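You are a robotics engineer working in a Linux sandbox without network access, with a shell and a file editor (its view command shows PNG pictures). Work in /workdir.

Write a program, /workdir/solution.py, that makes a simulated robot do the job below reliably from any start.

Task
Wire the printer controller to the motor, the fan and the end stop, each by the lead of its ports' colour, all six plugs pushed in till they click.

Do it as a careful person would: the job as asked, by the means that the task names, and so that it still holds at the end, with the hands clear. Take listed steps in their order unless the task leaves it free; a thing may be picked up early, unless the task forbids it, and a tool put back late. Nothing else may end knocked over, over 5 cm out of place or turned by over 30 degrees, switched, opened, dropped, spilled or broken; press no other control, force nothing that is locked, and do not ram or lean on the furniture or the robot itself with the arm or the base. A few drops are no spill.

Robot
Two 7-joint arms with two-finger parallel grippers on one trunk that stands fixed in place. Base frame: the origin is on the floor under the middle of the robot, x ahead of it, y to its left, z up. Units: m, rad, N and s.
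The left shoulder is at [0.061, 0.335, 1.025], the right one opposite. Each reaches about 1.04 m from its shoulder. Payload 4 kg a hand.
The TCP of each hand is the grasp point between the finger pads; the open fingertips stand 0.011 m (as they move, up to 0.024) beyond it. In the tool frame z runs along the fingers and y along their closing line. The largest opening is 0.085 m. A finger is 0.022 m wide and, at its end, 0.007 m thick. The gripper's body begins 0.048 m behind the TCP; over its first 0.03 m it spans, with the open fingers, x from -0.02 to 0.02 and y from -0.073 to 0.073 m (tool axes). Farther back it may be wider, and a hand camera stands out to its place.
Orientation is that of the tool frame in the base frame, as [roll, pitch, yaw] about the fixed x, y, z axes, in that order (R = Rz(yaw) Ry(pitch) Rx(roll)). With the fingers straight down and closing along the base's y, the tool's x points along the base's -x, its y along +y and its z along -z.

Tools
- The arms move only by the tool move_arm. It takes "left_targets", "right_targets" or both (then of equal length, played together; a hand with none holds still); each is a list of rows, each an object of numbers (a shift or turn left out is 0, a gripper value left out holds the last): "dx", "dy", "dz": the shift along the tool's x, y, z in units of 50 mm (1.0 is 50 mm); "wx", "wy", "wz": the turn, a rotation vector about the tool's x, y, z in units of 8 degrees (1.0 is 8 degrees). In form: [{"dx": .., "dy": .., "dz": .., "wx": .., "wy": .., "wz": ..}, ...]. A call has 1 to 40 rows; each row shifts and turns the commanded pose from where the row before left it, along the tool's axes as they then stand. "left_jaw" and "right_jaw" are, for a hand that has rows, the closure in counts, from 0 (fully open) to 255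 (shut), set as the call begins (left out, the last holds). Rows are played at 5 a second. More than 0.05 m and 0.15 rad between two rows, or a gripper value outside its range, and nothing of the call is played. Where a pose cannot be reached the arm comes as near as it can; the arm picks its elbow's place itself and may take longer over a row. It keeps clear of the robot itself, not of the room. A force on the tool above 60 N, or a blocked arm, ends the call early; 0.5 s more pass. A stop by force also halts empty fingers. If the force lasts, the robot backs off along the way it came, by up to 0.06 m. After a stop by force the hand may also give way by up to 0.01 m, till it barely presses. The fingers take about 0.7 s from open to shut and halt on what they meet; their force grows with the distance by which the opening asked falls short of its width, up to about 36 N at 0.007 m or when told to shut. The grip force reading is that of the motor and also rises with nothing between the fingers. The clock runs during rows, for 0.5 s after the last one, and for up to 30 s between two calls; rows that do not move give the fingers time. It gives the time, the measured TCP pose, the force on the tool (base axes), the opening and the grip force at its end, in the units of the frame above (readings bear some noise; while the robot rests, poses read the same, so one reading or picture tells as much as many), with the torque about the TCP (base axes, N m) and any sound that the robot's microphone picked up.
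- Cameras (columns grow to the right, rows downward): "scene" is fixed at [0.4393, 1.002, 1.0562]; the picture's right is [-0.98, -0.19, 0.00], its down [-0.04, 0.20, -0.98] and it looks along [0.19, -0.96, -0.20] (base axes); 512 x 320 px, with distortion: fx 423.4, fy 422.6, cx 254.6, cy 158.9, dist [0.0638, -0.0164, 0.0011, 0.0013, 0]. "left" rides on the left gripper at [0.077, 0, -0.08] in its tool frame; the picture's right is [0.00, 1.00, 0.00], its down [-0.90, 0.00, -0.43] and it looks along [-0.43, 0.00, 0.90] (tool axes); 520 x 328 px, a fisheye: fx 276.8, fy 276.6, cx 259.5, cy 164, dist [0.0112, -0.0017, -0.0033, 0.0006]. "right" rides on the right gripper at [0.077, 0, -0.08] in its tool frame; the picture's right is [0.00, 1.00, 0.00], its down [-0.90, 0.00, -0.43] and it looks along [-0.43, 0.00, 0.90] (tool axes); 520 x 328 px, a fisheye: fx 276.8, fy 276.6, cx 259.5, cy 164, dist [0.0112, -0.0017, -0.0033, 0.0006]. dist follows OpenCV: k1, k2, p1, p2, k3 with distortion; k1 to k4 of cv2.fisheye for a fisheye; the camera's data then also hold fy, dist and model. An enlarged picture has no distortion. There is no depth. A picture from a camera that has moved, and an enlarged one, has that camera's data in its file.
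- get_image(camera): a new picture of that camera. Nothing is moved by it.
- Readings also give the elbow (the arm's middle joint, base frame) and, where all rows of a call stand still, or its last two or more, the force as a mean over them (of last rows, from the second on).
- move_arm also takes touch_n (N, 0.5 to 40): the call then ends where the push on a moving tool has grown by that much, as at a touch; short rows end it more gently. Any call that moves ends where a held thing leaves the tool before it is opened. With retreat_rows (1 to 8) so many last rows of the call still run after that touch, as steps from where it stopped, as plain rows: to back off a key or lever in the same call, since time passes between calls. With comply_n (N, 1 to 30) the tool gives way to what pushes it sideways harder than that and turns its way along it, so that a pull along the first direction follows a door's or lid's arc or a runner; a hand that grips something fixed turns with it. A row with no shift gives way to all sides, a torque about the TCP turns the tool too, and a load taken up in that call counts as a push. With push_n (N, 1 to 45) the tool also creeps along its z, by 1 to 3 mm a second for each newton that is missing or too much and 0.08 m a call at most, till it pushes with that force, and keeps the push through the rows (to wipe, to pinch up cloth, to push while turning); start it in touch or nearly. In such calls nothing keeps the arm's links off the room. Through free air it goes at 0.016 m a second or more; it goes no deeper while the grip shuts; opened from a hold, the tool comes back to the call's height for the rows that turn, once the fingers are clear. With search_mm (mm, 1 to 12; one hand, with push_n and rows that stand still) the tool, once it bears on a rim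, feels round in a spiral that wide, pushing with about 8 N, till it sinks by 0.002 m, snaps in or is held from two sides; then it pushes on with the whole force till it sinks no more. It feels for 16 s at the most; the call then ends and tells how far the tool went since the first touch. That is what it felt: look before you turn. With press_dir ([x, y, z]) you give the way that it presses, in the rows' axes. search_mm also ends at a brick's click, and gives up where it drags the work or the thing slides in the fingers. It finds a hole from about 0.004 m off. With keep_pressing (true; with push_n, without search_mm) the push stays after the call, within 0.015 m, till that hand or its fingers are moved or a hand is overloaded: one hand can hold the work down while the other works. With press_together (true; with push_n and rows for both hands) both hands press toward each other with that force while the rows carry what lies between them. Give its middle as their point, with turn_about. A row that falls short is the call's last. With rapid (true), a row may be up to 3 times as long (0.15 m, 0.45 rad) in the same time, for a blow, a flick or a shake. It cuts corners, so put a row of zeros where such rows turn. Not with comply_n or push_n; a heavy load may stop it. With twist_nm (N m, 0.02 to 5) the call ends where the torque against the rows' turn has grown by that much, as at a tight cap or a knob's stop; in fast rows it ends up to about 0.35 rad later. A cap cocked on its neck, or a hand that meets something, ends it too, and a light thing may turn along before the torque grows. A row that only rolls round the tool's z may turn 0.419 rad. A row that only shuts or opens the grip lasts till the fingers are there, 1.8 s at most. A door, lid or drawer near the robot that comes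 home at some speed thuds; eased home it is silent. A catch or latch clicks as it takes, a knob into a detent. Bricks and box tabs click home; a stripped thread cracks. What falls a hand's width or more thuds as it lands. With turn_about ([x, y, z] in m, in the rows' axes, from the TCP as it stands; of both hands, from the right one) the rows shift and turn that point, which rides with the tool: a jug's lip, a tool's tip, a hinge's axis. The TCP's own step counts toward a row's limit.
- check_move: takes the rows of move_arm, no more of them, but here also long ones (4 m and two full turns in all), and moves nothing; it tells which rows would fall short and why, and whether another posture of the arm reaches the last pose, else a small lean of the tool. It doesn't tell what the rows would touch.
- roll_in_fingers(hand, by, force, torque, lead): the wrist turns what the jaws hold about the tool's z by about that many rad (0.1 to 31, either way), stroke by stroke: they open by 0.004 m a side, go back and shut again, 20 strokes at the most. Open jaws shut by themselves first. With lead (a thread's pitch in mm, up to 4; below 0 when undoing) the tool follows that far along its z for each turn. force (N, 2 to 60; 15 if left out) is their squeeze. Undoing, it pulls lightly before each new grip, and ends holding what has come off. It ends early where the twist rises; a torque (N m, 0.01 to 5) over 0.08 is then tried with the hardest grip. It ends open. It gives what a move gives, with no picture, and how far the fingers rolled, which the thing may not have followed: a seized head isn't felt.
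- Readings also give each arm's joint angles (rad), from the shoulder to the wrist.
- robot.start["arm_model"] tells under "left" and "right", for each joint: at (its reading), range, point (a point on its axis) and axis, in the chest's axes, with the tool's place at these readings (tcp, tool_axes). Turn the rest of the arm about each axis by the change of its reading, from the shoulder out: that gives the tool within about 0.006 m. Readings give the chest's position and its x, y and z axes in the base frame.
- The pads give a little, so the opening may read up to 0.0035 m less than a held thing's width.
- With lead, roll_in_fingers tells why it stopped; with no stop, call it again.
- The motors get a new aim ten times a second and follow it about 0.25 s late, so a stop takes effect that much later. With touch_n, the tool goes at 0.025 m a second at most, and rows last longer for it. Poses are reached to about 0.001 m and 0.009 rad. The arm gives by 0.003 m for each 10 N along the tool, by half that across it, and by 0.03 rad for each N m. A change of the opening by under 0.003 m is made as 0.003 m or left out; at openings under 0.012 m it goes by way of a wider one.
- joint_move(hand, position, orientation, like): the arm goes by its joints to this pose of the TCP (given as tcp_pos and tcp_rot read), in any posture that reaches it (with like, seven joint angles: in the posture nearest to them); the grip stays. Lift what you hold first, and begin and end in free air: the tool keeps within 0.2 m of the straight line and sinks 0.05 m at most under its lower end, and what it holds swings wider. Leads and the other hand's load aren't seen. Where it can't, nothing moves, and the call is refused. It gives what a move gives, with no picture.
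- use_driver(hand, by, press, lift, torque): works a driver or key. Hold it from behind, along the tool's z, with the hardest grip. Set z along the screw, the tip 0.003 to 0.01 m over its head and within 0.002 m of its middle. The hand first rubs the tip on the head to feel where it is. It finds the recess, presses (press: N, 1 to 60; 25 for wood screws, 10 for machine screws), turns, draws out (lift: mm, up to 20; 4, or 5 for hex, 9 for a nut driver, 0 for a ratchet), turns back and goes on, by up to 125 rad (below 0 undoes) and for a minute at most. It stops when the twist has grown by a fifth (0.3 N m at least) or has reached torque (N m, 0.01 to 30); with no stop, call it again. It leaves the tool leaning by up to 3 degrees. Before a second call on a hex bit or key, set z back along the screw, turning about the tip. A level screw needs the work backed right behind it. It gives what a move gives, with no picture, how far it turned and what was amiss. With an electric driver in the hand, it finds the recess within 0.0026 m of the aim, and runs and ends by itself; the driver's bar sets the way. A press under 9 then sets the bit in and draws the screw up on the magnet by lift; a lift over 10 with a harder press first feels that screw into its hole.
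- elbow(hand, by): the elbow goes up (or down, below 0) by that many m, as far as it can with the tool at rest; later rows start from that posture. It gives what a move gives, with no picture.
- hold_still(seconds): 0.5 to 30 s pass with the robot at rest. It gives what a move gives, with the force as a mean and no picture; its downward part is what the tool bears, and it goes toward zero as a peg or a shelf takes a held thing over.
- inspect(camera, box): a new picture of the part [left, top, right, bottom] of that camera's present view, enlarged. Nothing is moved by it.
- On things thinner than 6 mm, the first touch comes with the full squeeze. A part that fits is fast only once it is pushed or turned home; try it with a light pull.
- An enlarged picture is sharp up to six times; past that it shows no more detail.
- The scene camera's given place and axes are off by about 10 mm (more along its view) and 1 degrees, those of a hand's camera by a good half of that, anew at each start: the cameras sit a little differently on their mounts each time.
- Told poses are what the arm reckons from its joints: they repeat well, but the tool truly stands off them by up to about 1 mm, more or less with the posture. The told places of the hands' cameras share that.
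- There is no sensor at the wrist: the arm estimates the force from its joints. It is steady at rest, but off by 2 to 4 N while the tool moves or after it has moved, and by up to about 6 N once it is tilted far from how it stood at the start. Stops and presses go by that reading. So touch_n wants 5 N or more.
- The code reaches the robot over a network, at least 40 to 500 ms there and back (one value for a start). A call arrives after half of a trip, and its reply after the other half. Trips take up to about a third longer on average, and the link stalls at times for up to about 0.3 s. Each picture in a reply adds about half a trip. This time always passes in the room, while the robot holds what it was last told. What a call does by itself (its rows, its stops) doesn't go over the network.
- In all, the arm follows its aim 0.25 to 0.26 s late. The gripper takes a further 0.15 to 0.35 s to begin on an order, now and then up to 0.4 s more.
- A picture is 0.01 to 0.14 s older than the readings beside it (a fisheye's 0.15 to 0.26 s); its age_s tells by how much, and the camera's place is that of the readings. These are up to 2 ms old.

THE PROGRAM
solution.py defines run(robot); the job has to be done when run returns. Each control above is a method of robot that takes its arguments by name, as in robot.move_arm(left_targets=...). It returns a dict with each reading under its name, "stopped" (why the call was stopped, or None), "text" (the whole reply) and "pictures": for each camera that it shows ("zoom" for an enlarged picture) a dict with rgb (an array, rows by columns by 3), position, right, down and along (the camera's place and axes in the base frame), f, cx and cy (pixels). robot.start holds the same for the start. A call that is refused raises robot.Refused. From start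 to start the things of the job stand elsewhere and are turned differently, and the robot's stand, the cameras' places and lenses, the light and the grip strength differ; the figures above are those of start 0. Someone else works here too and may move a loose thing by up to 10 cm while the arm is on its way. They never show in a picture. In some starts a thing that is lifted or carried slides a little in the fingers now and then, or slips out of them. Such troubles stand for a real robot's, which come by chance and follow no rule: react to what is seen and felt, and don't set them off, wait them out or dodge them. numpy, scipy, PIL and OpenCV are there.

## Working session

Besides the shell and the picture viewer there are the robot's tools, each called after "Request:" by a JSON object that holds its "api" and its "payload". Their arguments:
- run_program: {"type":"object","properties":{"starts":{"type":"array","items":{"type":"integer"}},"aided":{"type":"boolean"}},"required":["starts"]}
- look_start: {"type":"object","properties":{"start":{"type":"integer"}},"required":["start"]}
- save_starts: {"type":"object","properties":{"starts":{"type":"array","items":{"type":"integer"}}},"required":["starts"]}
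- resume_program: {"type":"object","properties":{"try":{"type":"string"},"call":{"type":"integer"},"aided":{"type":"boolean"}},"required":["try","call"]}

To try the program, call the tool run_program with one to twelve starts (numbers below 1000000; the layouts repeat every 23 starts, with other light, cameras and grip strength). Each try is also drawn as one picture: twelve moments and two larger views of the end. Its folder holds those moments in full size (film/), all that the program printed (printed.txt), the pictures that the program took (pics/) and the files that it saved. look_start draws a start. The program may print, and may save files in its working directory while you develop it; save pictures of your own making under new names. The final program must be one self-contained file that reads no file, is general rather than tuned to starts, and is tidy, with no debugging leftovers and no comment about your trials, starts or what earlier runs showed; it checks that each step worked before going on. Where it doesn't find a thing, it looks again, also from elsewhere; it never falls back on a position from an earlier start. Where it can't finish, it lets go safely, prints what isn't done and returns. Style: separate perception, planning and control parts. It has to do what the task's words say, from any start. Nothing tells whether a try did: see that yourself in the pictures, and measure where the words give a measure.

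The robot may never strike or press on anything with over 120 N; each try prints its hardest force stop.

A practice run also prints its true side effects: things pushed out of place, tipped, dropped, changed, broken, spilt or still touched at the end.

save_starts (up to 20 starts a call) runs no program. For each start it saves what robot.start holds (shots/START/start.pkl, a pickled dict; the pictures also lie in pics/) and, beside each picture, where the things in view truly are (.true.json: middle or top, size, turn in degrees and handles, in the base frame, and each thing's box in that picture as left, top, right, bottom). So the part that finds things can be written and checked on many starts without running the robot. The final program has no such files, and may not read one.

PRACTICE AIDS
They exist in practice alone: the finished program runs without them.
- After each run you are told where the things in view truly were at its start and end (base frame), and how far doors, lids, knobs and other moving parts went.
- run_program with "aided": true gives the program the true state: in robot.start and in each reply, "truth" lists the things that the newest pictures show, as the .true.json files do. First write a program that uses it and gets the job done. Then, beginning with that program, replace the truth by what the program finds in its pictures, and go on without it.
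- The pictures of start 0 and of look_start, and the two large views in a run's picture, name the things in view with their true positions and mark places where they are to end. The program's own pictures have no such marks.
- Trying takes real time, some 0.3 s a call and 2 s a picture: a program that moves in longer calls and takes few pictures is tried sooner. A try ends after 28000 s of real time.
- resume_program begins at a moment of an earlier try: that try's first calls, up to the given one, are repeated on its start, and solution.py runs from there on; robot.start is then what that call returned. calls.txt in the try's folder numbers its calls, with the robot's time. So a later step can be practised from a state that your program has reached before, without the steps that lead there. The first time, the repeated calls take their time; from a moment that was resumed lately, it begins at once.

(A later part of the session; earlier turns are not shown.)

```bash
cd /workdir && ls && wc -l src/*.py && cat src/a_head.py && cat tools/build.sh tools/devtail.py tools/ed.py tools/show.sh
```

```text
e.py
pics
runs
shots
solution.py
src
start0
tools
view
  183 src/a_head.py
  446 src/b_perception.py
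  257 src/c_planning.py
  370 src/d_control.py
 1256 total
"""Wires a printer controller to its motor, its fan and its end stop.

The left hand does the work. Its camera finds the row of boxes, calibrates
itself on the coloured port patches and locates each plug, first on the bench
and again between the fingers. Each plug is pushed in until it is heard to
click. A port that is too far off for an upright hand gets its plug by way of
the controller's port of the same colour, which holds the plug while the hand
takes it again at a slant.

Frames: a plug's origin is the middle of its body's front face, with x along
the nose and z up. A port's frame is that of a plug seated in it.
"""
import itertools
import re
from dataclasses import dataclass
from functools import cached_property, lru_cache

import cv2
import numpy as np
from scipy.ndimage import gaussian_filter1d, map_coordinates
from scipy.optimize import least_squares
from scipy.spatial.transform import Rotation

MM = 0.001
DEG = np.pi / 180
UP = np.array([0.0, 0.0, 1.0])

# The leads.
COLOURS = ("blue", "red", "yellow")
PLUG_WIDTH = {"blue": 18.2 * MM, "red": 13 * MM, "yellow": 15.6 * MM}
PLUG_LENGTH, PLUG_HEIGHT, PLUG_ROUNDING = 22 * MM, 11 * MM, 0.65 * MM
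RIM_GLOSS = 0.15 * MM  # the colour ends this far inside a body's outline
NOSE_LENGTH, NOSE_INSET = 6.35 * MM, 3 * MM
BOOT_RADIUS, CABLE_WIDTH = 3.3 * MM, 4 * MM

# The boxes. A block is (from, to) along the x, y and z of a box's middle port.
DEVICE = {"blue": "motor", "red": "fan", "yellow": "end stop"}
PATCH_SIZE = (32.1 * MM, 22.1 * MM)
PORT_PITCH, PORT_HEIGHT = 50 * MM, 33.9 * MM
BLOCKS = {
    "controller": [((0, -78, -35), (70, 78, 28))],
    "motor": [((0, -27, -35), (52, 27, 27)), ((3, -22, 27), (49, 22, 68)), ((17, -9, 68), (35, 9, 90))],
    "fan": [((0, -27, -35), (46, 27, 27)), ((12, -27, 27), (32, 27, 80))],
    "end stop": [((0, -25, -35), (46, 25, 29)), ((8, -17, 29), (36, 17, 48))],
}
TYPICAL_BENCH = 0.74  # only to aim the first look; the height is then measured

# The left arm.
SHOULDER = np.array([0.06, 0.33, 1.025])
WRIST_BEHIND_TCP, TIPS_BEYOND_TCP = 0.3095, 24 * MM
EASY_REACH, FULL_REACH = 0.715, 0.728  # from the shoulder to the wrist
FULL_OPENING, FINGER_WIDTH, FINGER_THICKNESS = 85.2 * MM, 22 * MM, 7.5 * MM


# ---------------------------------------------------------------- geometry

class Pose:
    """A position p with axes R."""

    def __init__(self, p=(0, 0, 0), R=None):
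        self.p = np.array(p, float)
        self.R = np.eye(3) if R is None else np.array(R, float)

    @classmethod
    def from_vector(cls, vector):
        return cls(vector[:3], turn(vector[3:6]))

    def vector(self):
        return np.r_[self.p, Rotation.from_matrix(self.R).as_rotvec()]

    def __matmul__(self, other):
        return Pose(self(other.p), self.R @ other.R)

    def __call__(self, points):
        return np.asarray(points) @ self.R.T + self.p

    def inverse(self):
        return Pose(-self.p @ self.R, self.R.T)

    def moved(self, shift):
        return Pose(self.p + shift, self.R)

    @property
    def heading(self):
        return np.arctan2(self.R[1, 0], self.R[0, 0])


def turn(rotation_vector):
    return Rotation.from_rotvec(rotation_vector).as_matrix()


def level(point, heading):
    return Pose(point, turn(heading * UP))


def unit(vectors):
    return vectors / np.maximum(np.linalg.norm(vectors, axis=-1, keepdims=True), 1e-12)


def wrapped(angle, middle=0.0):
    return (angle - middle + np.pi) % (2 * np.pi) - np.pi + middle


def grid(*axes):
    """All combinations of the values along each axis, one to a row."""
    return np.stack(np.meshgrid(*axes, indexing="ij"), -1).reshape(-1, len(axes)).astype(float)


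def corners(low, high):
    return grid(*zip(low, high))


def body_box(colour):
    half = PLUG_WIDTH[colour] / 2
    return np.array([-PLUG_LENGTH, -half, -PLUG_HEIGHT / 2]), np.array([0, half, PLUG_HEIGHT / 2])


def nose_box(colour):
    high = np.array([NOSE_LENGTH, PLUG_WIDTH[colour] / 2 - NOSE_INSET, PLUG_HEIGHT / 2 - NOSE_INSET])
    return high * [0, -1, -1], high


def tail_box(length):
    return (np.array([-PLUG_LENGTH - length, -BOOT_RADIUS, -BOOT_RADIUS]),
            np.array([-PLUG_LENGTH, BOOT_RADIUS, BOOT_RADIUS]))


@dataclass(eq=False)
class Port:
    box: str
    colour: str
    pose: Pose
    filled: bool = False

    def __str__(self):
        return f"the {self.box}'s {self.colour} port"


@dataclass(eq=False)
class Plug:
    colour: str
    pose: Pose
    score: float = 0.0
    view: object = None  # the picture in which it was found

    @property
    def middle(self):
        return self.pose([-PLUG_LENGTH / 2, 0, 0])


class Row:
    """The four boxes with their six ports, from the pose of each box's middle port."""

    def __init__(self, boxes):
        self.boxes = boxes
        self.ports = [Port("controller", colour, boxes["controller"] @ Pose([0, (1 - k) * PORT_PITCH, 0]))
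                      for k, colour in enumerate(COLOURS)]
        self.ports += [Port(DEVICE[colour], colour, boxes[DEVICE[colour]]) for colour in COLOURS]
        self.bench = np.mean([pose.p[2] for pose in boxes.values()]) - PORT_HEIGHT
        self.heading = boxes["controller"].heading
        ends = [port.pose.p for port in self.ports[3:] if port.colour != "red"]
        self.frame = level([*np.mean(ends, 0)[:2], self.bench], self.heading)

    def ports_of(self, colour):
        """The controller's port and the device's port of a colour."""
        return [port for port in self.ports if port.colour == colour]

    def blocks(self, without=None):
        """The boxes and the seated plugs, each as a pose with a low and a high corner."""
        blocks = [(pose, np.array(low) * MM, np.array(high) * MM)
                  for box, pose in self.boxes.items() for low, high in BLOCKS[box]]
        return blocks + [(port.pose, *body_box(port.colour)) for port in self.ports
                         if port.filled and port is not without]

    def clearance(self, points, without=None):
        """The least distance from any of the points to a block."""
        gaps = []
        for pose, low, high in self.blocks(without):
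            local = pose.inverse()(points)
            gaps.append(np.linalg.norm(local - np.clip(local, low, high), axis=-1).min())
        return min(gaps)


cd /workdir; cat src/*.py tools/devtail.py $1 > solution.py; python3 -c "import solution"


# ======== development tracing (not part of the final program)
import pickle as _pickle, traceback as _tb, time as _time, functools as _ft
np.set_printoptions(precision=2, suppress=True, linewidth=200)
_out = None
_depth = [0]
_n = [0]
def _say(*a):
    global _out
    if _out is None: _out = open('out.txt', 'w')
    print('  ' * _depth[0], *a, file=_out, flush=True)
def _f(x):
    if isinstance(x, Pose):
        e = Rotation.from_matrix(x.R).as_euler('xyz', degrees=True)
        return f"<{x.p*1000} {e.round(1)}>"
    if isinstance(x, Plug): return f"Plug({x.colour} {_f(x.pose)} s={x.score:.2f})"
    if isinstance(x, Port): return f"{x.box}/{x.colour}"
    if isinstance(x, Style): return f"Style(back {x.back/MM:.1f} lean {x.lean/DEG:.0f} roll {x.roll/DEG:.0f} gap {x.gap/MM:.1f} h {x.height/MM:.0f} sq {x.square})"
    if isinstance(x, Grip): return f"Grip({_f(x.style)} cost {x.cost:.2f} stretch {stretch(x.hand):.3f} {_f(x.hand)})"
    if isinstance(x, Row): return 'Row' if _quiet[0] else 'Row ' + ' '.join(f"{k}{_f(v)}" for k, v in x.boxes.items())
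    if isinstance(x, View): return f'V{getattr(x,"n","")}'
    if isinstance(x, (Job, Arm)): return ''
    if isinstance(x, (list, tuple)): return '[' + ', '.join(_f(y) for y in x) + ']' if len(x) < 13 else f'[{len(x)} items]'
    if isinstance(x, np.ndarray): return str((x * 1000).round(2)) if x.size < 30 else 'array'
    if isinstance(x, float): return f"{x:.4f}"
    return str(x)[:80]
_quiet = [False]
def _trace(owner, name, args=True):
    f = getattr(owner, name) if owner else globals()[name]
    @_ft.wraps(f)
    def g(*a, **k):
        _quiet[0] = True
        head = name + '(' + (' '.join(_f(x) for x in a) + ' ' + ' '.join(f'{q}={_f(v)}' for q, v in k.items()) if args else '') + ')'
        _quiet[0] = False
        if owner: _say('>', head)
        _depth[0] += 1
        t = _time.process_time()
        try: r = f(*a, **k)
        except Exception as e:
            _depth[0] -= 1; _say('!', name, repr(e)); raise
        _depth[0] -= 1
        if not owner: _say('=', head, '->', _f(r), f'{_time.process_time()-t:.1f}s')
        elif r is not None: _say('<', name, _f(r))
        return r
    if owner: setattr(owner, name, g)
    else: globals()[name] = g
for _name in [n for n in vars(Job) if callable(vars(Job)[n]) and not n.startswith('_') and n not in ('look_from', 'look_at_plug', 'travel')]: _trace(Job, _name)
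for _name in ('find_controller', 'find_row', 'calibrate', 'find_plugs', 'fit_plug', 'plug_grip', 'cable_grip', 'free_spot', 'next_plug', 'locate_in_hand'):
    if _name in globals(): _trace(None, _name, _name in ('plug_grip', 'locate_in_hand', 'find_plugs', 'fit_plug'))
_log = []
class _Spy:
    def __init__(s, robot): s._r = robot; s.start = robot.start; s.Refused = robot.Refused; s.calls = 0; s.last = robot.start
    def __getattr__(s, name):
        f = getattr(s._r, name)
        def g(**k):
            s.calls += 1
            try: r = f(**k)
            except Exception as e:
                _say('REFUSED', name, e); raise
            if name in ('get_image', 'inspect'):
                _n[0] = s.calls
                _log.append(dict(call=s.calls, picture=list(r['pictures'].values())[0], tcp=tcp(s.last, 'left').vector(), opening=s.last['left_opening'],
                                 mount=_job[0].arm.mount.vector(), row=_row()))
                _say(f'#{s.calls}', name, k.get('box', ''))
                return r
            s.last = r
            extra = [l[:170] for l in r['text'].split('\n') if not l.startswith(('right', 'chest', 'left_', 'clock', 'left joints'))]
            opts = {q: (np.round(v, 2).tolist() if q == 'press_dir' else v) for q, v in k.items() if q not in ('left_targets', 'right_targets', 'position', 'orientation', 'like')}
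            _say(f'#{s.calls}', f"t{r['clock']:.0f}", name[:4], len(k.get('left_targets', [])), opts or '', _f(tcp(r, 'left')), 'F', r['left_force'], 'o', round(r['left_opening'] * 1000, 1),
                 'q', np.round(r['left_joint angles'], 1).tolist(), *extra)
            return r
        return g
_job = [None]
def _row():
    row = _job[0].row
    return row and (dict((k, v.vector()) for k, v in row.boxes.items()), [p.filled for p in row.ports])
_init = Job.__init__
def _init2(self, robot):
    _job[0] = self; _init(self, robot)
Job.__init__ = _init2
_vinit = View.__init__
def _vinit2(self, *a, **k):
    _vinit(self, *a, **k); self.n = _n[0]
View.__init__ = _vinit2
_run = run
def run(robot):
    try:
        (globals().get('experiment') or _run)(_Spy(robot))
    except Exception:
        _say(_tb.format_exc()); print(_tb.format_exc()[-600:])
    finally:
        _pickle.dump(_log, open('log.pkl', 'wb'))
def sub(path,*pairs):
    s=open(path).read()
    for a,b in pairs:
        assert s.count(a)==1,(s.count(a),a)
        s=s.replace(a,b)
    open(path,'w').write(s)
def swap(path,start,end,new):
    s=open(path).read()
    assert s.count(start)==1,(s.count(start),start)
    i=s.index(start); j=s.index(end,i+len(start)) if end else len(s)
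    open(path,'w').write(s[:i]+new+s[j:])
A,B,C,D=['/workdir/src/'+n for n in ('a_head.py','b_perception.py','c_planning.py','d_control.py')]
# usage: show.sh run [pattern]
grep -v -E 'plug_grip|find_plugs|inspect|> step|> survey|< survey' runs/$1*/out.txt | sed -E 's/ q \[[^]]*\]//; s/^ +/ /; s/usable=.*>\)/)/' | cut -c1-${2:-230}
```

```bash
cd /workdir && cat src/b_perception.py
```

```text
# -------------------------------------------------------------- perception

class View:
    """A picture with its camera. mount corrects the camera's told place."""

    def __init__(self, picture, mount=Pose()):
        axes = np.array([picture["right"], picture["down"], picture["along"]]).T
        self.told = Pose(picture["position"], Rotation.from_matrix(axes).as_matrix())
        self.pose = self.told @ mount
        self.rgb = picture["rgb"].astype(np.float32)
        self.focal = np.array([picture["f"], picture.get("fy", picture["f"])])
        self.centre = np.array([picture["cx"], picture["cy"]])
        self.fisheye = np.array(picture["dist"]) if picture.get("model") == "fisheye" else None
        self.size = np.array(self.rgb.shape[1::-1])

    def _lens(self, angle):
        return angle * (1 + angle ** 2 * np.polyval(self.fisheye[::-1], angle ** 2))

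    def project(self, points, pose=None):
        local = (pose or self.pose).inverse()(points)
        across, depth = local[..., :2], local[..., 2:]
        if self.fisheye is None:
            flat = across / np.maximum(depth, 1e-3)
        else:
            angle = np.arctan2(np.linalg.norm(across, axis=-1, keepdims=True), depth)
            flat = unit(across) * self._lens(np.minimum(angle, 1.3))
        return flat * self.focal + self.centre

    def on_plane(self, pixels, height):
        """Where the rays through the pixels meet a level plane."""
        flat = (np.asarray(pixels, float) - self.centre) / self.focal
        if self.fisheye is not None:
            angles = np.linspace(0, 1.3, 200)
            radius = np.linalg.norm(flat, axis=-1, keepdims=True)
            flat = unit(flat) * np.tan(np.interp(radius, self._lens(angles), angles))
        rays = np.concatenate([flat, np.ones_like(flat[..., :1])], -1) @ self.pose.R.T
        return self.pose.p + rays * (height - self.pose.p[2]) / np.minimum(rays[..., 2:], -1e-3)

    def scale(self, point):
        """Pixels to the metre at a point."""
        return self.focal[0] / np.linalg.norm(point - self.pose.p)

    def shows(self, points):
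        pixels = self.project(points)
        return np.all((pixels >= 0) & (pixels <= self.size - 1), -1)

    def at(self, layer, points):
        return sample(layer, self.project(points))

    def silhouette(self, points, grow=0.0):
        """The mask of the points' convex hull, grown by so many metres."""
        mask = np.zeros(self.rgb.shape[:2], np.uint8)
        hull = cv2.convexHull(np.clip(self.project(points), -3000, 3000).round().astype(np.int32))
        cv2.fillConvexPoly(mask, hull, 1)
        rim = int(round(2 * grow * self.scale(np.mean(points, 0))))
        if rim:
            cv2.polylines(mask, [hull], True, 1, min(rim, 200))
        return mask > 0

    @cached_property
    def smooth(self):
        return cv2.GaussianBlur(self.rgb, (0, 0), 0.7)

    @cached_property
    def brightness(self):
        return self.smooth.mean(-1)

    @cached_property
    def tint(self):
        """For each colour, its surplus over the others. It mixes linearly across an edge."""
        r, g, b = np.moveaxis(self.smooth, -1, 0)
        return {"blue": b - r, "red": r - g, "yellow": g - b}

    @cached_property
    def strength(self):
        """For each colour, how surely a pixel has it, from 0 to 1, whatever the shade."""
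        r, g, b = np.moveaxis(self.smooth + 4, -1, 0)

        def ramp(value, low, high):
            return np.clip((value - low) / (high - low), 0, 1)

        lit = ramp(self.smooth.max(-1), 25, 45)
        return {
            "blue": lit * ramp(1 - r / b, 0.15, 0.45) * ramp(1 - g / b, 0.05, 0.2) * ramp(g / r, 0.9, 1.05),
            "red": lit * ramp(1 - np.maximum(g, b) / r, 0.25, 0.55) * ramp(1 - (g - b) / r, 0.72, 0.82),
            "yellow": lit * ramp(1 - b / g, 0.35, 0.6) * ramp(g / r, 0.55, 0.68) * ramp(r / g, 0.95, 1.05),
            "teal": lit * ramp(1 - r / g, 0.2, 0.45) * ramp(g / b, 0.8, 0.92) * ramp(b / g, 0.7, 0.82),
        }

    @cached_property
    def leads(self):
        return np.max([self.strength[colour] for colour in COLOURS], 0)


def sample(layer, pixels):
    return map_coordinates(np.asarray(layer, np.float32), [pixels[..., 1], pixels[..., 0]], order=1, mode="nearest")


def outlines(mask):
    return cv2.findContours(mask.astype(np.uint8), cv2.RETR_EXTERNAL, cv2.CHAIN_APPROX_NONE)[0]


def find_edges(layer, pixels, normals, reach, gate=None):
    """Where the layer falls off along each outward normal, and by how much a pixel.

    With a gate, only edges count that have the gate high inside and low outside.
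    """
    steps = np.arange(-reach - 4, reach + 4.25, 0.5)
    line = pixels[:, None] + steps[:, None] * normals[:, None]
    fall = np.maximum(-2 * gaussian_filter1d(sample(layer, line), 1.5, axis=1, order=1), 0)
    merit = fall * (abs(steps) <= reach) / (1 + (steps / reach) ** 2)
    if gate is not None:
        step = 3 * normals[:, None]
        merit *= np.maximum(sample(gate, line - step) - sample(gate, line + step), 0)
    best = merit.argmax(1)
    each = np.arange(len(best))
    peak = np.maximum(fall - 0.4 * fall[each, best, None], 0) * (abs(steps - steps[best, None]) <= 2.5)
    offset = peak @ steps / np.maximum(peak.sum(1), 1e-9)
    return pixels + offset[:, None] * normals, merit[each, best]


# The row of boxes.

def find_controller(view):
    """A rough pose of the controller's middle port, from its teal lid and the side where the leads lie."""
    top = TYPICAL_BENCH + PORT_HEIGHT + BLOCKS["controller"][0][1][2] * MM
    mask = cv2.morphologyEx((view.strength["teal"] > 0.5).astype(np.uint8), cv2.MORPH_CLOSE, np.ones((5, 5)))
    leads = view.on_plane(np.argwhere(view.leads > 0.6)[:, ::-1], TYPICAL_BENCH)
    for outline in sorted(outlines(mask), key=cv2.contourArea, reverse=True)[:3]:
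        lid = cv2.convexHull(view.on_plane(outline[:, 0], top)[:, :2].astype(np.float32))
        middle, sides, angle = cv2.minAreaRect(lid)
        long, short = max(sides), min(sides)
        if not (0.115 < long < 0.19 and 0.045 < short < 0.09 and cv2.contourArea(lid) > 0.7 * long * short):
            continue
        pose = level([*middle, TYPICAL_BENCH + PORT_HEIGHT], angle * DEG + (sides[0] > sides[1]) * np.pi / 2)
        local = pose.inverse()(leads)
        sides_of_leads = local[(abs(local[:, 1]) < 0.3) & (abs(abs(local[:, 0]) - 0.17) < 0.12), 0]
        if len(sides_of_leads) > 50:
            facing = pose.heading + np.pi * (np.mean(sides_of_leads > 0) > 0.5)
            return level(pose.p, facing) @ Pose([-short / 2, 0, 0])
    return None


def slotted_blobs(view, colour):
    """The middles of the colour's blobs that have a dark slot in them."""
    middles = []
    for outline in outlines(view.strength[colour] > 0.5):
        hull = cv2.convexHull(outline)
        moments = cv2.moments(hull)
        if moments["m00"] < 40 or cv2.contourArea(outline) < 0.6 * moments["m00"]:
            continue
        middle = np.array([moments["m10"], moments["m01"]]) / moments["m00"]
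        ring = middle + 0.75 * (hull[:, 0] - middle)
        value = view.smooth.max(-1)
        if sample(value, middle[None])[0] < 0.8 * np.median(sample(value, ring)):
            middles.append(middle)
    return middles


def find_row(view, guess):
    """The row from a picture of its front. guess is the rough pose of the controller's middle port."""
    blobs = {colour: slotted_blobs(view, colour) for colour in COLOURS}
    ports = np.outer([1, 0, -1], [0, PORT_PITCH, 0])
    fits = []
    for triple in itertools.product(*blobs.values()):
        seen = view.on_plane(np.array(triple), guess.p[2])
        if np.linalg.norm(seen - guess(ports), axis=1).max() < 0.09:
            fit = least_squares(lambda x: (view.project(level(x[:3], x[3])(ports)) - triple).ravel(),
                                [*seen[1], guess.heading])
            if fit.cost < 3 and abs(fit.x[2] - guess.p[2]) < 0.08:
                fits.append(fit)
    if not fits:
        return None
    x = min(fits, key=lambda fit: fit.cost).x
    boxes = {"controller": level(x[:3], x[3])}
    for colour in COLOURS:
        points = view.on_plane(np.array(blobs[colour]), x[2])
        local = boxes["controller"].inverse()(points)
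        misfit = abs(local[:, 0]) + ((abs(local[:, 1]) < 0.085) | (abs(local[:, 1]) > 0.4))
        if misfit.min() > 0.04:
            return None
        boxes[DEVICE[colour]] = level(points[misfit.argmin()], x[3])
    return Row(boxes)


def patch_corners(pose):
    return pose(np.array([[0, -1, -1], [0, 1, -1], [0, 1, 1], [0, -1, 1]]) * [0, *PATCH_SIZE] / 2)


def measure_patch(view, port):
    """The pixels of the four corners of a port's patch, or None unless all its sides are seen."""
    expected = view.project(patch_corners(port.pose))
    area = cv2.contourArea(expected.astype(np.float32))
    shapes = [shape for shape in outlines(view.strength[port.colour] > 0.5)
              if 0.7 < cv2.contourArea(shape) / area < 1.4]
    if not shapes:
        return None
    shape = min(shapes, key=lambda shape: np.linalg.norm(shape.mean((0, 1)) - expected.mean(0)))
    quad = cv2.approxPolyDP(shape, 0.02 * cv2.arcLength(shape, True), True)[:, 0].astype(float)
    if len(quad) != 4 or quad.min() < 4 or (quad > view.size - 5).any():
        return None
    middle = quad.mean(0)
    order = [np.linalg.norm(quad - middle - corner, axis=1).argmin() for corner in expected - expected.mean(0)]
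    if len(set(order)) < 4:
        return None
    lines = []
    for a, b in zip(quad[order], np.roll(quad[order], -1, 0)):
        normal = unit((b - a)[::-1] * [1, -1])
        normal *= np.sign(normal @ (a - middle))
        along = a + np.linspace(0.1, 0.9, 30)[:, None] * (b - a)
        edge, _ = find_edges(view.tint[port.colour], along, np.tile(normal, (30, 1)), 5)
        _, spread, axes = np.linalg.svd(edge - edge.mean(0))
        if spread[1] / np.sqrt(30) > 0.4:
            return None
        lines.append(np.r_[axes[1], -axes[1] @ edge.mean(0)])
    crossings = np.cross(np.roll(lines, 1, 0), lines)
    return crossings[:, :2] / crossings[:, 2:]


def calibrate(row, sightings):
    """Fits the camera's mount and the boxes to sightings (view, port, corner pixels).

    Returns the mount, the new row and each sighting's misfit in metres.
    """
    names = list(row.boxes)

    def unpack(x):
        boxes = {name: level(x[6 + 4 * k:9 + 4 * k], x[9 + 4 * k]) for k, name in enumerate(names)}
        return Pose.from_vector(x[:6]), Row(boxes)

    def misfits(x):
        mount, fitted = unpack(x)
        return np.array([
            (view.project(patch_corners(fitted.ports[row.ports.index(port)].pose), view.told @ mount) - pixels)
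            / view.scale(port.pose.p) for view, port, pixels in sightings])

    start = np.r_[np.zeros(6), np.ravel([[*pose.p, pose.heading] for pose in row.boxes.values()])]
    leeway = np.r_[[6 * MM] * 3, [0.7 * DEG] * 3, [0.05] * (4 * len(names))]

    def residuals(x):
        return np.r_[misfits(x).ravel() / (0.1 * MM), (x - start) / leeway]

    x = least_squares(residuals, start, x_scale=leeway).x
    x = least_squares(residuals, x, x_scale=leeway, loss="cauchy").x
    return *unpack(x), np.sqrt((misfits(x) ** 2).mean((1, 2)))


# The plugs.

def hidden_by_row(view, row):
    """The mask of the boxes and of the plugs that are seated in them."""
    return np.any([view.silhouette(pose(corners(low, high))) for pose, low, high in row.blocks()], 0)


def match_plug(view, colour, middle, hidden):
    """The level pose near middle (a body's centre) that looks most like a plug, with a score of up to 1."""
    half = PLUG_WIDTH[colour] / 2
    parts = [
        grid(np.array([-19, -15, -11, -7, -3]) * MM, [2.5 * MM - half, 0, half - 2.5 * MM], [0]),
        grid(np.array([-25, -28, -31, -34, -38]) * MM, [0], [0]),
        np.vstack([grid(np.array([-18, -11, -4]) * MM, [-half - 4.5 * MM, half + 4.5 * MM], [0]),
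                   grid([-28 * MM], [-7 * MM, 7 * MM], [0]), grid([6 * MM, 9 * MM], [-3 * MM, 3 * MM], [0])]),
        grid([4.5 * MM, 5.5 * MM], [-1.5 * MM, 1.5 * MM], [2.5 * MM]),
        grid([5 * MM], [-half - 2 * MM, half + 2 * MM], [0]),
    ]
    shifts = middle + grid(*[np.arange(-4.5, 5, 1.5) * MM] * 2, [0])
    turns = turn(np.outer(np.arange(0, 360, 5) * DEG, UP))

    def read(layer, part):
        offsets = np.einsum("hij,pj->hpi", turns, part + [PLUG_LENGTH / 2, 0, 0])
        return view.at(layer, shifts[:, None, None] + offsets).mean(-1)

    own = view.strength[colour] * ~hidden
    covered = np.maximum(own, 0.6 * view.leads * ~hidden)
    body, tail, outside = read(covered, parts[0]), read(covered, parts[1]), read(own, parts[2])
    nose = np.clip(read(view.brightness, parts[3]) / (read(view.brightness, parts[4]) + 1) - 1, 0, 0.3) / 0.3
    score = 0.45 * body + 0.3 * tail + 0.25 * nose * (1 - read(view.leads, parts[3])) - 0.45 * outside
    i, k = np.unravel_index(score.argmax(), score.shape)
    return Plug(colour, Pose(shifts[i], turns[k]) @ Pose([PLUG_LENGTH / 2, 0, 0]), score[i, k], view)


def bench_points(row, height):
    """A millimetre grid over the bench in front of the row."""
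    xs, ys = np.arange(-400, 120) * MM, np.arange(-500, 500) * MM
    return row.frame(grid(xs, ys, [height])).reshape(len(xs), len(ys), 3)


def from_above(view, layers, points):
    pixels = view.project(points).astype(np.float32)
    return [cv2.remap(layer, pixels, None, cv2.INTER_LINEAR) for layer in layers]


def find_plugs(view, row):
    """The loose plugs on the bench: the thick places of the leads that have a nose and a tail."""
    hidden = hidden_by_row(view, row)
    points = bench_points(row, PLUG_HEIGHT / 2)
    maps = from_above(view, [view.strength[colour] * ~hidden for colour in COLOURS], points)
    solid = cv2.morphologyEx((sum(maps) > 0.5).astype(np.uint8), cv2.MORPH_CLOSE, np.ones((3, 3)))
    thick = cv2.distanceTransform(solid, cv2.DIST_L2, 5) >= 4.5
    plugs = []
    for colour, own in zip(COLOURS, maps):
        share = cv2.GaussianBlur(own, (0, 0), 5) * thick
        for _ in range(6):
            i, k = np.unravel_index(share.argmax(), share.shape)
            if share[i, k] < 0.4:
                break
            cv2.circle(share, (int(k), int(i)), 13, 0, -1)
            plugs.append(match_plug(view, colour, points[i, k], hidden))
    return [plug for plug in plugs if plug.score > 0.55 and not in_a_port(plug, view, row)]


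def in_a_port(plug, view, row):
    """Whether what was taken for a loose plug is the boot of a seated one."""
    return any(sample(view.silhouette(port.pose(corners(*tail_box(15 * MM))), 3 * MM), view.project([plug.middle]))
               for port in row.ports_of(plug.colour) if port.filled)


def find_cable(view, row, colour):
    """Level poses along the straight stretches of a lead's cable, each with x along the cable."""
    points = bench_points(row, CABLE_WIDTH / 2)
    own, = from_above(view, [view.strength[colour] * ~hidden_by_row(view, row)], points)
    cells = points[own > 0.5]
    poses = []
    for cell in cells[::7]:
        near = cells[np.linalg.norm(cells - cell, axis=1) < 11 * MM]
        middle = near.mean(0)
        if len(near) < 30 or any(np.linalg.norm(middle - pose.p) < 10 * MM for pose in poses):
            continue
        _, spread, axes = np.linalg.svd(near - middle, full_matrices=False)
        along, across = spread[:2] / np.sqrt(len(near))
        if along > 5.5 * MM and across < 2 * MM:
            poses.append(level(middle, np.arctan2(axes[0, 1], axes[0, 0])))
    return poses


def other_leads(view, row, plug):
    """Where the picture shows any lead but the plug and the first stretch of its cable."""
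    own = view.silhouette(plug.pose(corners(*body_box(plug.colour))), 1.5 * MM)
    own |= view.silhouette(plug.pose(corners(*tail_box(10 * MM))), 1.5 * MM)
    behind = view.silhouette(plug.pose(corners([-60 * MM, -9 * MM, -4 * MM], [-PLUG_LENGTH, 9 * MM, 2 * MM])))
    layers = [view.strength[colour] * ~(behind & (colour == plug.colour)) for colour in COLOURS]
    return np.max(layers, 0) * ~own * ~hidden_by_row(view, row)


def distinct(plugs):
    """The best of each group of sightings of one plug, best first."""
    kept = []
    for plug in sorted(plugs, key=lambda plug: -plug.score):
        if all(np.linalg.norm(plug.middle - other.middle) > 14 * MM for other in kept if other.colour == plug.colour):
            kept.append(plug)
    return kept


def box_outline(view, pose, low, high, rounding):
    """Points on the outline of a rounded box as the view sees it, their outward normals and their edges' numbers."""
    eye = pose.inverse()(view.pose.p)
    low, high = low + rounding, high - rounding
    points, normals, edges = [], [], []
    for axis in range(3):
        across = [k for k in range(3) if k != axis]
        for number, sides in enumerate(itertools.product((-1, 1), repeat=2)):
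            outward = np.zeros(3)
            outward[across] = sides
            corner = np.where(outward > 0, high, low)
            facing = ((eye - corner) * outward)[across] > 0
            if facing[0] == facing[1]:
                continue
            count = max(int((high - low)[axis] / (0.5 * MM)), 3)
            line = np.tile(corner, (count, 1))
            line[:, axis] = np.linspace(low[axis] + 0.4 * MM, high[axis] - 0.4 * MM, count)
            normal = unit(np.cross(np.eye(3)[axis], corner - eye))
            normal *= np.sign(normal @ outward)
            points.append(line + rounding * normal)
            normals.append(np.tile(normal, (count, 1)))
            edges.append(np.full(count, 4 * axis + number))
    return np.vstack(points), np.vstack(normals), np.concatenate(edges)


def plug_edges(view, colour, pose, reach, usable=None):
    """Pairs the outline of a plug at pose with edges in the picture, up to reach metres off.

    usable tells of points in space whether an edge may be sought there.
    Returns the model's points, the pixels found, their normals, and which of them were clear edges.
    """
    body, nose = body_box(colour) + np.array([[RIM_GLOSS], [-RIM_GLOSS]]), nose_box(colour)
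    tail = view.silhouette(pose(corners(*tail_box(25 * MM))), 1 * MM)
    body_mask = view.silhouette(pose(corners(*body)), 0.3 * MM)
    found = []
    for box, rounding, excluded, layer, gate in (
            (body, PLUG_ROUNDING, tail, view.tint[colour], view.strength[colour]),
            (nose, 0.0, body_mask, view.brightness * (1 - 0.7 * view.leads), None)):
        points, normals, edges = box_outline(view, pose, *box, rounding)
        pixels = view.project(pose(points))
        on_rib = (edges < 4) & (abs(points[:, 0] + 15 * MM) < 4.2 * MM)
        use = (sample(excluded, pixels) < 0.5) & ~on_rib & view.shows(pose(points))
        if usable:
            use &= usable(pose(points))
        points, pixels = points[use], pixels[use]
        normals = unit(view.project(pose(points + 0.1 * MM * normals[use])) - pixels)
        edge, merit = find_edges(layer, pixels, normals, max(reach * view.scale(pose.p), 2.0), gate)
        found.append((points, edge, normals, merit > 3))
    return [np.concatenate(part) for part in zip(*found)]


def fit_plug(view, colour, guess, leeway, reach=3 * MM, usable=None):
    """The plug whose outline fits the picture; its score is the share of the outline that was matched.

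    leeway tells how far it may be from guess: along and about its own x, y and z.
    """
    leeway = np.array(leeway) * np.repeat([MM, DEG], 3)
    x = np.zeros(6)
    scale = view.scale(guess.p)
    for reach in (reach, reach / 2, 1 * MM, 0.5 * MM, 0.4 * MM):
        points, edge, normals, clear = plug_edges(view, colour, guess @ Pose.from_vector(x), reach, usable)
        if clear.sum() < 12:
            return Plug(colour, guess, 0.0, view)

        def misfit(x):
            return ((view.project((guess @ Pose.from_vector(x))(points)) - edge) * normals).sum(1)[clear] / scale

        def residuals(x):
            soft = misfit(x) / (0.3 * reach)
            return np.r_[np.sign(soft) * np.sqrt(np.log1p(soft ** 2) * 25 / len(soft)), x / leeway]

        x = least_squares(residuals, x, x_scale=leeway, max_nfev=15).x
    return Plug(colour, guess @ Pose.from_vector(x), np.sum(abs(misfit(x)) < 0.25 * MM) / len(clear), view)



def locate_on_bench(view, row, guess):
    """The plug on the bench near guess, from a close picture, or None."""
    rough = [plug for plug in find_plugs(view, row) if plug.colour == guess.colour]
    if not rough:
        return None
    plug = min(rough, key=lambda plug: np.linalg.norm(plug.middle - guess.middle))
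    plug = fit_plug(view, plug.colour, plug.pose, (3, 3, 0.02, 0.02, 0.02, 8))
    return plug if plug.score > 0.4 else None


def locate_in_hand(view, hand, opening, colour, held, leeway):
    """The plug between the pads, in the hand's frame, by those of its edges that stand free of them."""
    plug = fit_plug(view, colour, hand @ held, leeway, 4 * MM,
                    usable=lambda points: abs(hand.inverse()(points)[:, 1]) < opening / 2 - 1 * MM)
    return Plug(colour, hand.inverse() @ plug.pose, plug.score)
```

```bash
cd /workdir && cat src/c_planning.py
```

```text
# ---------------------------------------------------------------- planning

APPROACH = 40 * MM  # the last stretch to a grip runs along the fingers
STANDOFF = 20 * MM  # from a port to the front of a plug that is about to go in
UPRIGHT = Pose([-16.5 * MM, 0, 0])  # where the fingers' middle line crosses a plug that is to be pushed in
LEAN = 12 * DEG  # keeps the knuckles off the boxes


def hand_axes(heading=0.0, lean=0.0, roll=0.0):
    """Fingers down with the camera behind them. lean tips them toward the heading, roll to its left."""
    return turn(heading * UP) @ turn([roll, 0, 0]) @ turn([0, -lean, 0]) @ np.diag([-1.0, 1.0, -1.0])


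def withdrawn(hand, distance):
    return hand @ Pose([0, 0, -distance])


def stretch(hand):
    return np.linalg.norm(withdrawn(hand, WRIST_BEHIND_TCP).p - SHOULDER)


def within_reach(hand, pivot):
    """The hand, tilted about the pivot toward the shoulder as far as the arm's length calls for."""
    axis = unit(np.cross(UP, SHOULDER - pivot))
    for angle in np.arange(60) * DEG:
        tilted = Pose(pivot, turn(angle * axis)) @ hand.moved(-pivot)
        if stretch(tilted) < EASY_REACH:
            break
    return tilted


def viewing_pose(camera, target, heading, slant, distance):
    """The hand's pose for a look at target along a ray that slants from the vertical toward heading."""
    axes = hand_axes(heading, slant - 15 * DEG)
    eye = target - distance * hand_axes(heading, slant)[:, 2]
    return within_reach(Pose(eye - axes @ camera.p, axes), target)


@lru_cache
def hand_surface(opening):
    """Points on the fingers, the gripper's body and the camera, in the tool frame."""
    pad, half = FINGER_WIDTH / 2 / MM, opening / 2 / MM
    behind_tips = [0, 34, 40, 50, 88, 102, 130, 200]
    deep = [pad, pad, 20, 20, 20, 38, 40, 45]
    wide = [half + 8, half + 8, half + 20, half + 32, max(half + 32, 65), max(half + 32, 65), 50, 45]
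    side = np.linspace(-1, 1, 13)
    ring = np.vstack([grid(side, [-1, 1]), grid([-1, 1], side)])
    levels = [np.c_[ring * [np.interp(d, behind_tips, deep), np.interp(d, behind_tips, wide)],
                    np.full(len(ring), TIPS_BEYOND_TCP / MM - d)] for d in range(0, 200, 6)]
    camera = grid(np.linspace(45, 105, 5), np.linspace(-25, 25, 5), np.linspace(-125, -68, 5))
    return np.vstack([*levels, camera]) * MM


def fingertips(opening):
    return grid([-FINGER_WIDTH / 2, FINGER_WIDTH / 2],
                np.array([-1, 1]) * (opening / 2 + FINGER_THICKNESS), [TIPS_BEYOND_TCP])


def room_for(row, hands, opening, without=None):
    """The least gap between the hand, at any of these poses, and the row."""
    surface = hand_surface(round(opening, 3))
    return row.clearance(np.vstack([hand(surface) for hand in hands]), without)


def between(start, end, step, angle=0.1):
    """Evenly spaced poses from start (left out) to end, no more than step or angle apart."""
    rotation = Rotation.from_matrix(start.R.T @ end.R).as_rotvec()
    count = int(max(np.linalg.norm(end.p - start.p) / step, np.linalg.norm(rotation) / angle)) + 1
    return [Pose(start.p + share * (end.p - start.p), start.R @ turn(share * rotation))
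            for share in np.arange(1, count + 1) / count]


def route(row, start, goal, opening):
    """Waypoints up, across and down to goal, on the lowest way that clears the row and the seated leads."""
    for height in row.bench + np.array([0.095, 0.125, 0.16, 0.2]):
        over = [hand.moved(max(height - hand.p[2], 0) * UP) for hand in (start, goal)]
        over = [within_reach(hand, hand([0, 0, TIPS_BEYOND_TCP])) for hand in over]
        if room_for(row, between(*over, 15 * MM), opening) > 10 * MM:
            break
    return [*over, goal]


# Grips.

@dataclass(frozen=True)
class Style:
    """A way to take hold of something on the bench."""
    back: float  # from the front of the plug to the fingers' middle line
    lean: float
    roll: float
    gap: float  # beside each pad before closing
    height: float  # of the fingertips over the bench
    cost: float
    square: bool = False  # whether a plug so held can be pushed into a port

    def opening(self, width, height):
        return width * np.cos(self.roll) + height * abs(np.sin(self.roll)) + 2 * self.gap

    def hand(self, thing, opening, bench):
        hand = thing @ Pose([-self.back, 0, 0], hand_axes(0, self.lean, self.roll))
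        lowest = hand(fingertips(opening))[:, 2].min()
        return withdrawn(hand, (lowest - bench - self.height) / hand.R[2, 2])


SQUARE_STYLES = [Style(back * MM, lean * DEG, 0, gap * MM, 1 * MM,
                       0.02 * (lean - 12) + 0.05 * (back - 16.5) + 0.1 * (5 - gap), True)
                 for back, lean, gap in itertools.product((16.5, 19), (12, 18, 25), (5, 2.5))]
AWKWARD_STYLES = [Style(back * MM, lean * DEG, roll * DEG, 3 * MM, height * MM,
                        2 + 0.02 * abs(back - 11) + 0.02 * abs(lean) + 0.05 * abs(roll) + 0.1 * height)
                  for back, lean, roll, height in itertools.product(
                      (11, 4, -2, 18, 25), (0, -10, 12, 25), (0, 8, -8, 13, -13, 17, -17, 20, -20, 23, -23), (0, 5))
                  if not (roll and height)]
PLUG_STYLES = sorted(SQUARE_STYLES + AWKWARD_STYLES, key=lambda style: style.cost)
CABLE_STYLES = [Style(0, lean * DEG, 0, 5 * MM, 0, 4 + 0.02 * lean) for lean in (0, 12, 25)]


@dataclass
class Grip:
    style: Style
    hand: Pose
    opening: float
    cost: float


def grips_on(thing, width, height, styles, row, view, obstacles):
    """The grips on a thing at a level pose that the arm can reach, each with its cost.

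    obstacles marks the pixels of the view on which no fingertip should come down.
    """
    for style in styles:
        opening = style.opening(width, height)
        hand = style.hand(thing, opening, row.bench)
        if max(stretch(hand), stretch(withdrawn(hand, APPROACH))) > FULL_REACH:
            continue
        sideways = np.linspace(width / 2 + 2 * MM, opening / 2 + FINGER_THICKNESS + 1 * MM, 8)
        swept = thing(grid(np.linspace(-12, 12, 17) * MM - style.back, np.r_[-sideways, sideways], [0]))
        clutter = np.mean(view.at(obstacles, swept) > 0.5)
        yield Grip(style, hand, opening, style.cost + clutter * (15 if style.height > CABLE_WIDTH else 100))


def is_clear(row, grip):
    way = [withdrawn(grip.hand, distance) for distance in (0, APPROACH / 2, APPROACH)]
    return room_for(row, way, grip.opening) > 3 * MM


def can_insert(row, port, held):
    """Whether the hand can seat a plug that it holds at the pose held."""
    seated = port.pose @ held.inverse()
    waiting = port.pose @ Pose([-STANDOFF, 0, 0]) @ held.inverse()
    return (max(stretch(seated), stretch(waiting)) < EASY_REACH
            and room_for(row, [seated], PLUG_WIDTH[port.colour], without=port) > 0)


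def grip_in_port(port, roll=0.0):
    """The hand's pose for taking hold of a plug that is seated in the port."""
    depth = 7 * MM if roll else 2 * MM
    return withdrawn(port.pose @ Pose(UPRIGHT.p, hand_axes(0, LEAN, roll)), TIPS_BEYOND_TCP - depth)


def roll_for(port):
    """The hand's roll at the port: none if an upright hand reaches it, else across the plug's diagonal."""
    toward_shoulder = -np.sign(port.pose.inverse()(SHOULDER)[1])
    for roll in toward_shoulder * np.array([0, 34, 42, 50]) * DEG:
        hand = grip_in_port(port, roll)
        if max(stretch(hand), stretch(hand.moved(-STANDOFF * port.pose.R[:, 0]))) < EASY_REACH - 3 * MM:
            break
    return roll


def plug_grip(row, plug, port, avoid=()):
    """The best grip on a loose plug that is meant for the port, or None."""
    grips = grips_on(plug.pose, PLUG_WIDTH[plug.colour], PLUG_HEIGHT, [s for s in PLUG_STYLES if s not in avoid],
                     row, plug.view, other_leads(plug.view, row, plug))
    for grip in sorted(grips, key=lambda grip: grip.cost):
        if grip.cost > 5:
            break
        if is_clear(row, grip) and (not grip.style.square or can_insert(row, port, grip.hand.inverse() @ plug.pose)):
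            return grip
    return None


def cable_grip(row, plug, view):
    """The best grip on a plug's cable, as near to the plug as may be, or None."""
    obstacles = view.leads * ~hidden_by_row(view, row)
    grips = []
    for pose in find_cable(view, row, plug.colour):
        distance = np.linalg.norm(pose.p - plug.pose([-45 * MM, 0, 0]))
        for heading in wrapped(pose.heading + np.array([0, np.pi]), row.heading):
            if distance < 0.2 and abs(heading - row.heading) < 105 * DEG:
                for grip in grips_on(level(pose.p, heading), CABLE_WIDTH + 3 * MM, 0, CABLE_STYLES, row, view, obstacles):
                    grip.cost += distance / 0.05
                    grips.append(grip)
    return next((grip for grip in sorted(grips, key=lambda grip: grip.cost) if is_clear(row, grip)), None)


def free_spot(row, plug, views):
    """A level pose on the bench, near the plug's, where it would lie free and could be taken squarely."""
    style = SQUARE_STYLES[0]
    opening = style.opening(PLUG_WIDTH[plug.colour], PLUG_HEIGHT)
    area = grid(np.arange(-50, 12, 3) * MM, np.arange(-27, 28, 3) * MM, [0])
    obstacles = [other_leads(view, row, plug) for view in views]
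    anchors = [port.pose.p for port in row.ports_of(plug.colour) if port.filled]
    spots = []
    for x, y, angle in grid(np.arange(-130, -30, 15) * MM, np.arange(-300, 301, 15) * MM, np.array([0, -25, 25]) * DEG):
        spot = row.frame @ level([x, y, PLUG_HEIGHT / 2], angle)
        distance = np.linalg.norm(spot.p - plug.pose.p)
        hand = style.hand(spot, opening, row.bench)
        if distance > 0.25 or stretch(withdrawn(hand, APPROACH)) > EASY_REACH:
            continue
        clutter = np.max([view.at(layer, spot(area)) * view.shows(spot(area))
                          for view, layer in zip(views, obstacles)], 0).mean()
        taut = sum(max(np.linalg.norm(spot.p - anchor) - 0.2, 0) for anchor in anchors)
        spots.append((distance + 3 * clutter + 5 * taut + 0.03 * abs(angle), spot))
    return min(spots, key=lambda spot: spot[0], default=(0, plug.pose))[1]


# The order of work.

def port_for(row, plug, plugs):
    """The port to which a plug goes next, and whether that would cross its lead."""
    controller, device = row.ports_of(plug.colour)
    if controller.filled or device.filled:
        return (device if controller.filled else controller), False
    mates = [other.middle for other in plugs if other.colour == plug.colour and other is not plug]
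    reference = mates[0] if mates else (controller.pose.p + device.pose.p) / 2
    on_device_side = (plug.middle - reference) @ (device.pose.p - controller.pose.p) > 0
    if roll_for(device):
        return controller, not on_device_side
    return (device if on_device_side else controller), False


def covered_by(row, colour, plugs):
    """How many plugs of other leads would lie under this lead once both its ends are seated."""
    first, second = (port.pose for port in row.ports_of(colour))
    share = np.linspace(0, 1, 40)[:, None]
    points = [first([-25 * MM, 0, 0]), first([-0.19, 0, 0]), second([-0.19, 0, 0]), second([-25 * MM, 0, 0])]
    arch = sum(weight * share ** k * (1 - share) ** (3 - k) * points[k] for k, weight in enumerate((1, 3, 3, 1)))
    return sum(np.linalg.norm((arch - plug.middle)[:, :2], axis=1).min() < 25 * MM
               for plug in plugs if plug.colour != colour)


def next_plug(row, plugs, setbacks):
    """The plug to take next, with its port. setbacks counts what went wrong with each colour."""
    def cost(plug):
        port, crossed = port_for(row, plug, plugs)
        grip = plug_grip(row, plug, port)
        ports = row.ports_of(plug.colour)
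        begun = any(port.filled for port in ports)
        reach = max(stretch(grip_in_port(port)) for port in ports) if roll_for(ports[1]) else 0
        far_first = 20 * max(reach - 0.65, 0)
        return ((grip.cost if grip else 6) + 5 * crossed + 0.7 * covered_by(row, plug.colour, plugs)
                - 1.0 * begun - far_first + 0.7 * setbacks[plug.colour])

    plug = min(plugs, key=cost)
    return plug, port_for(row, plug, plugs)[0]
```

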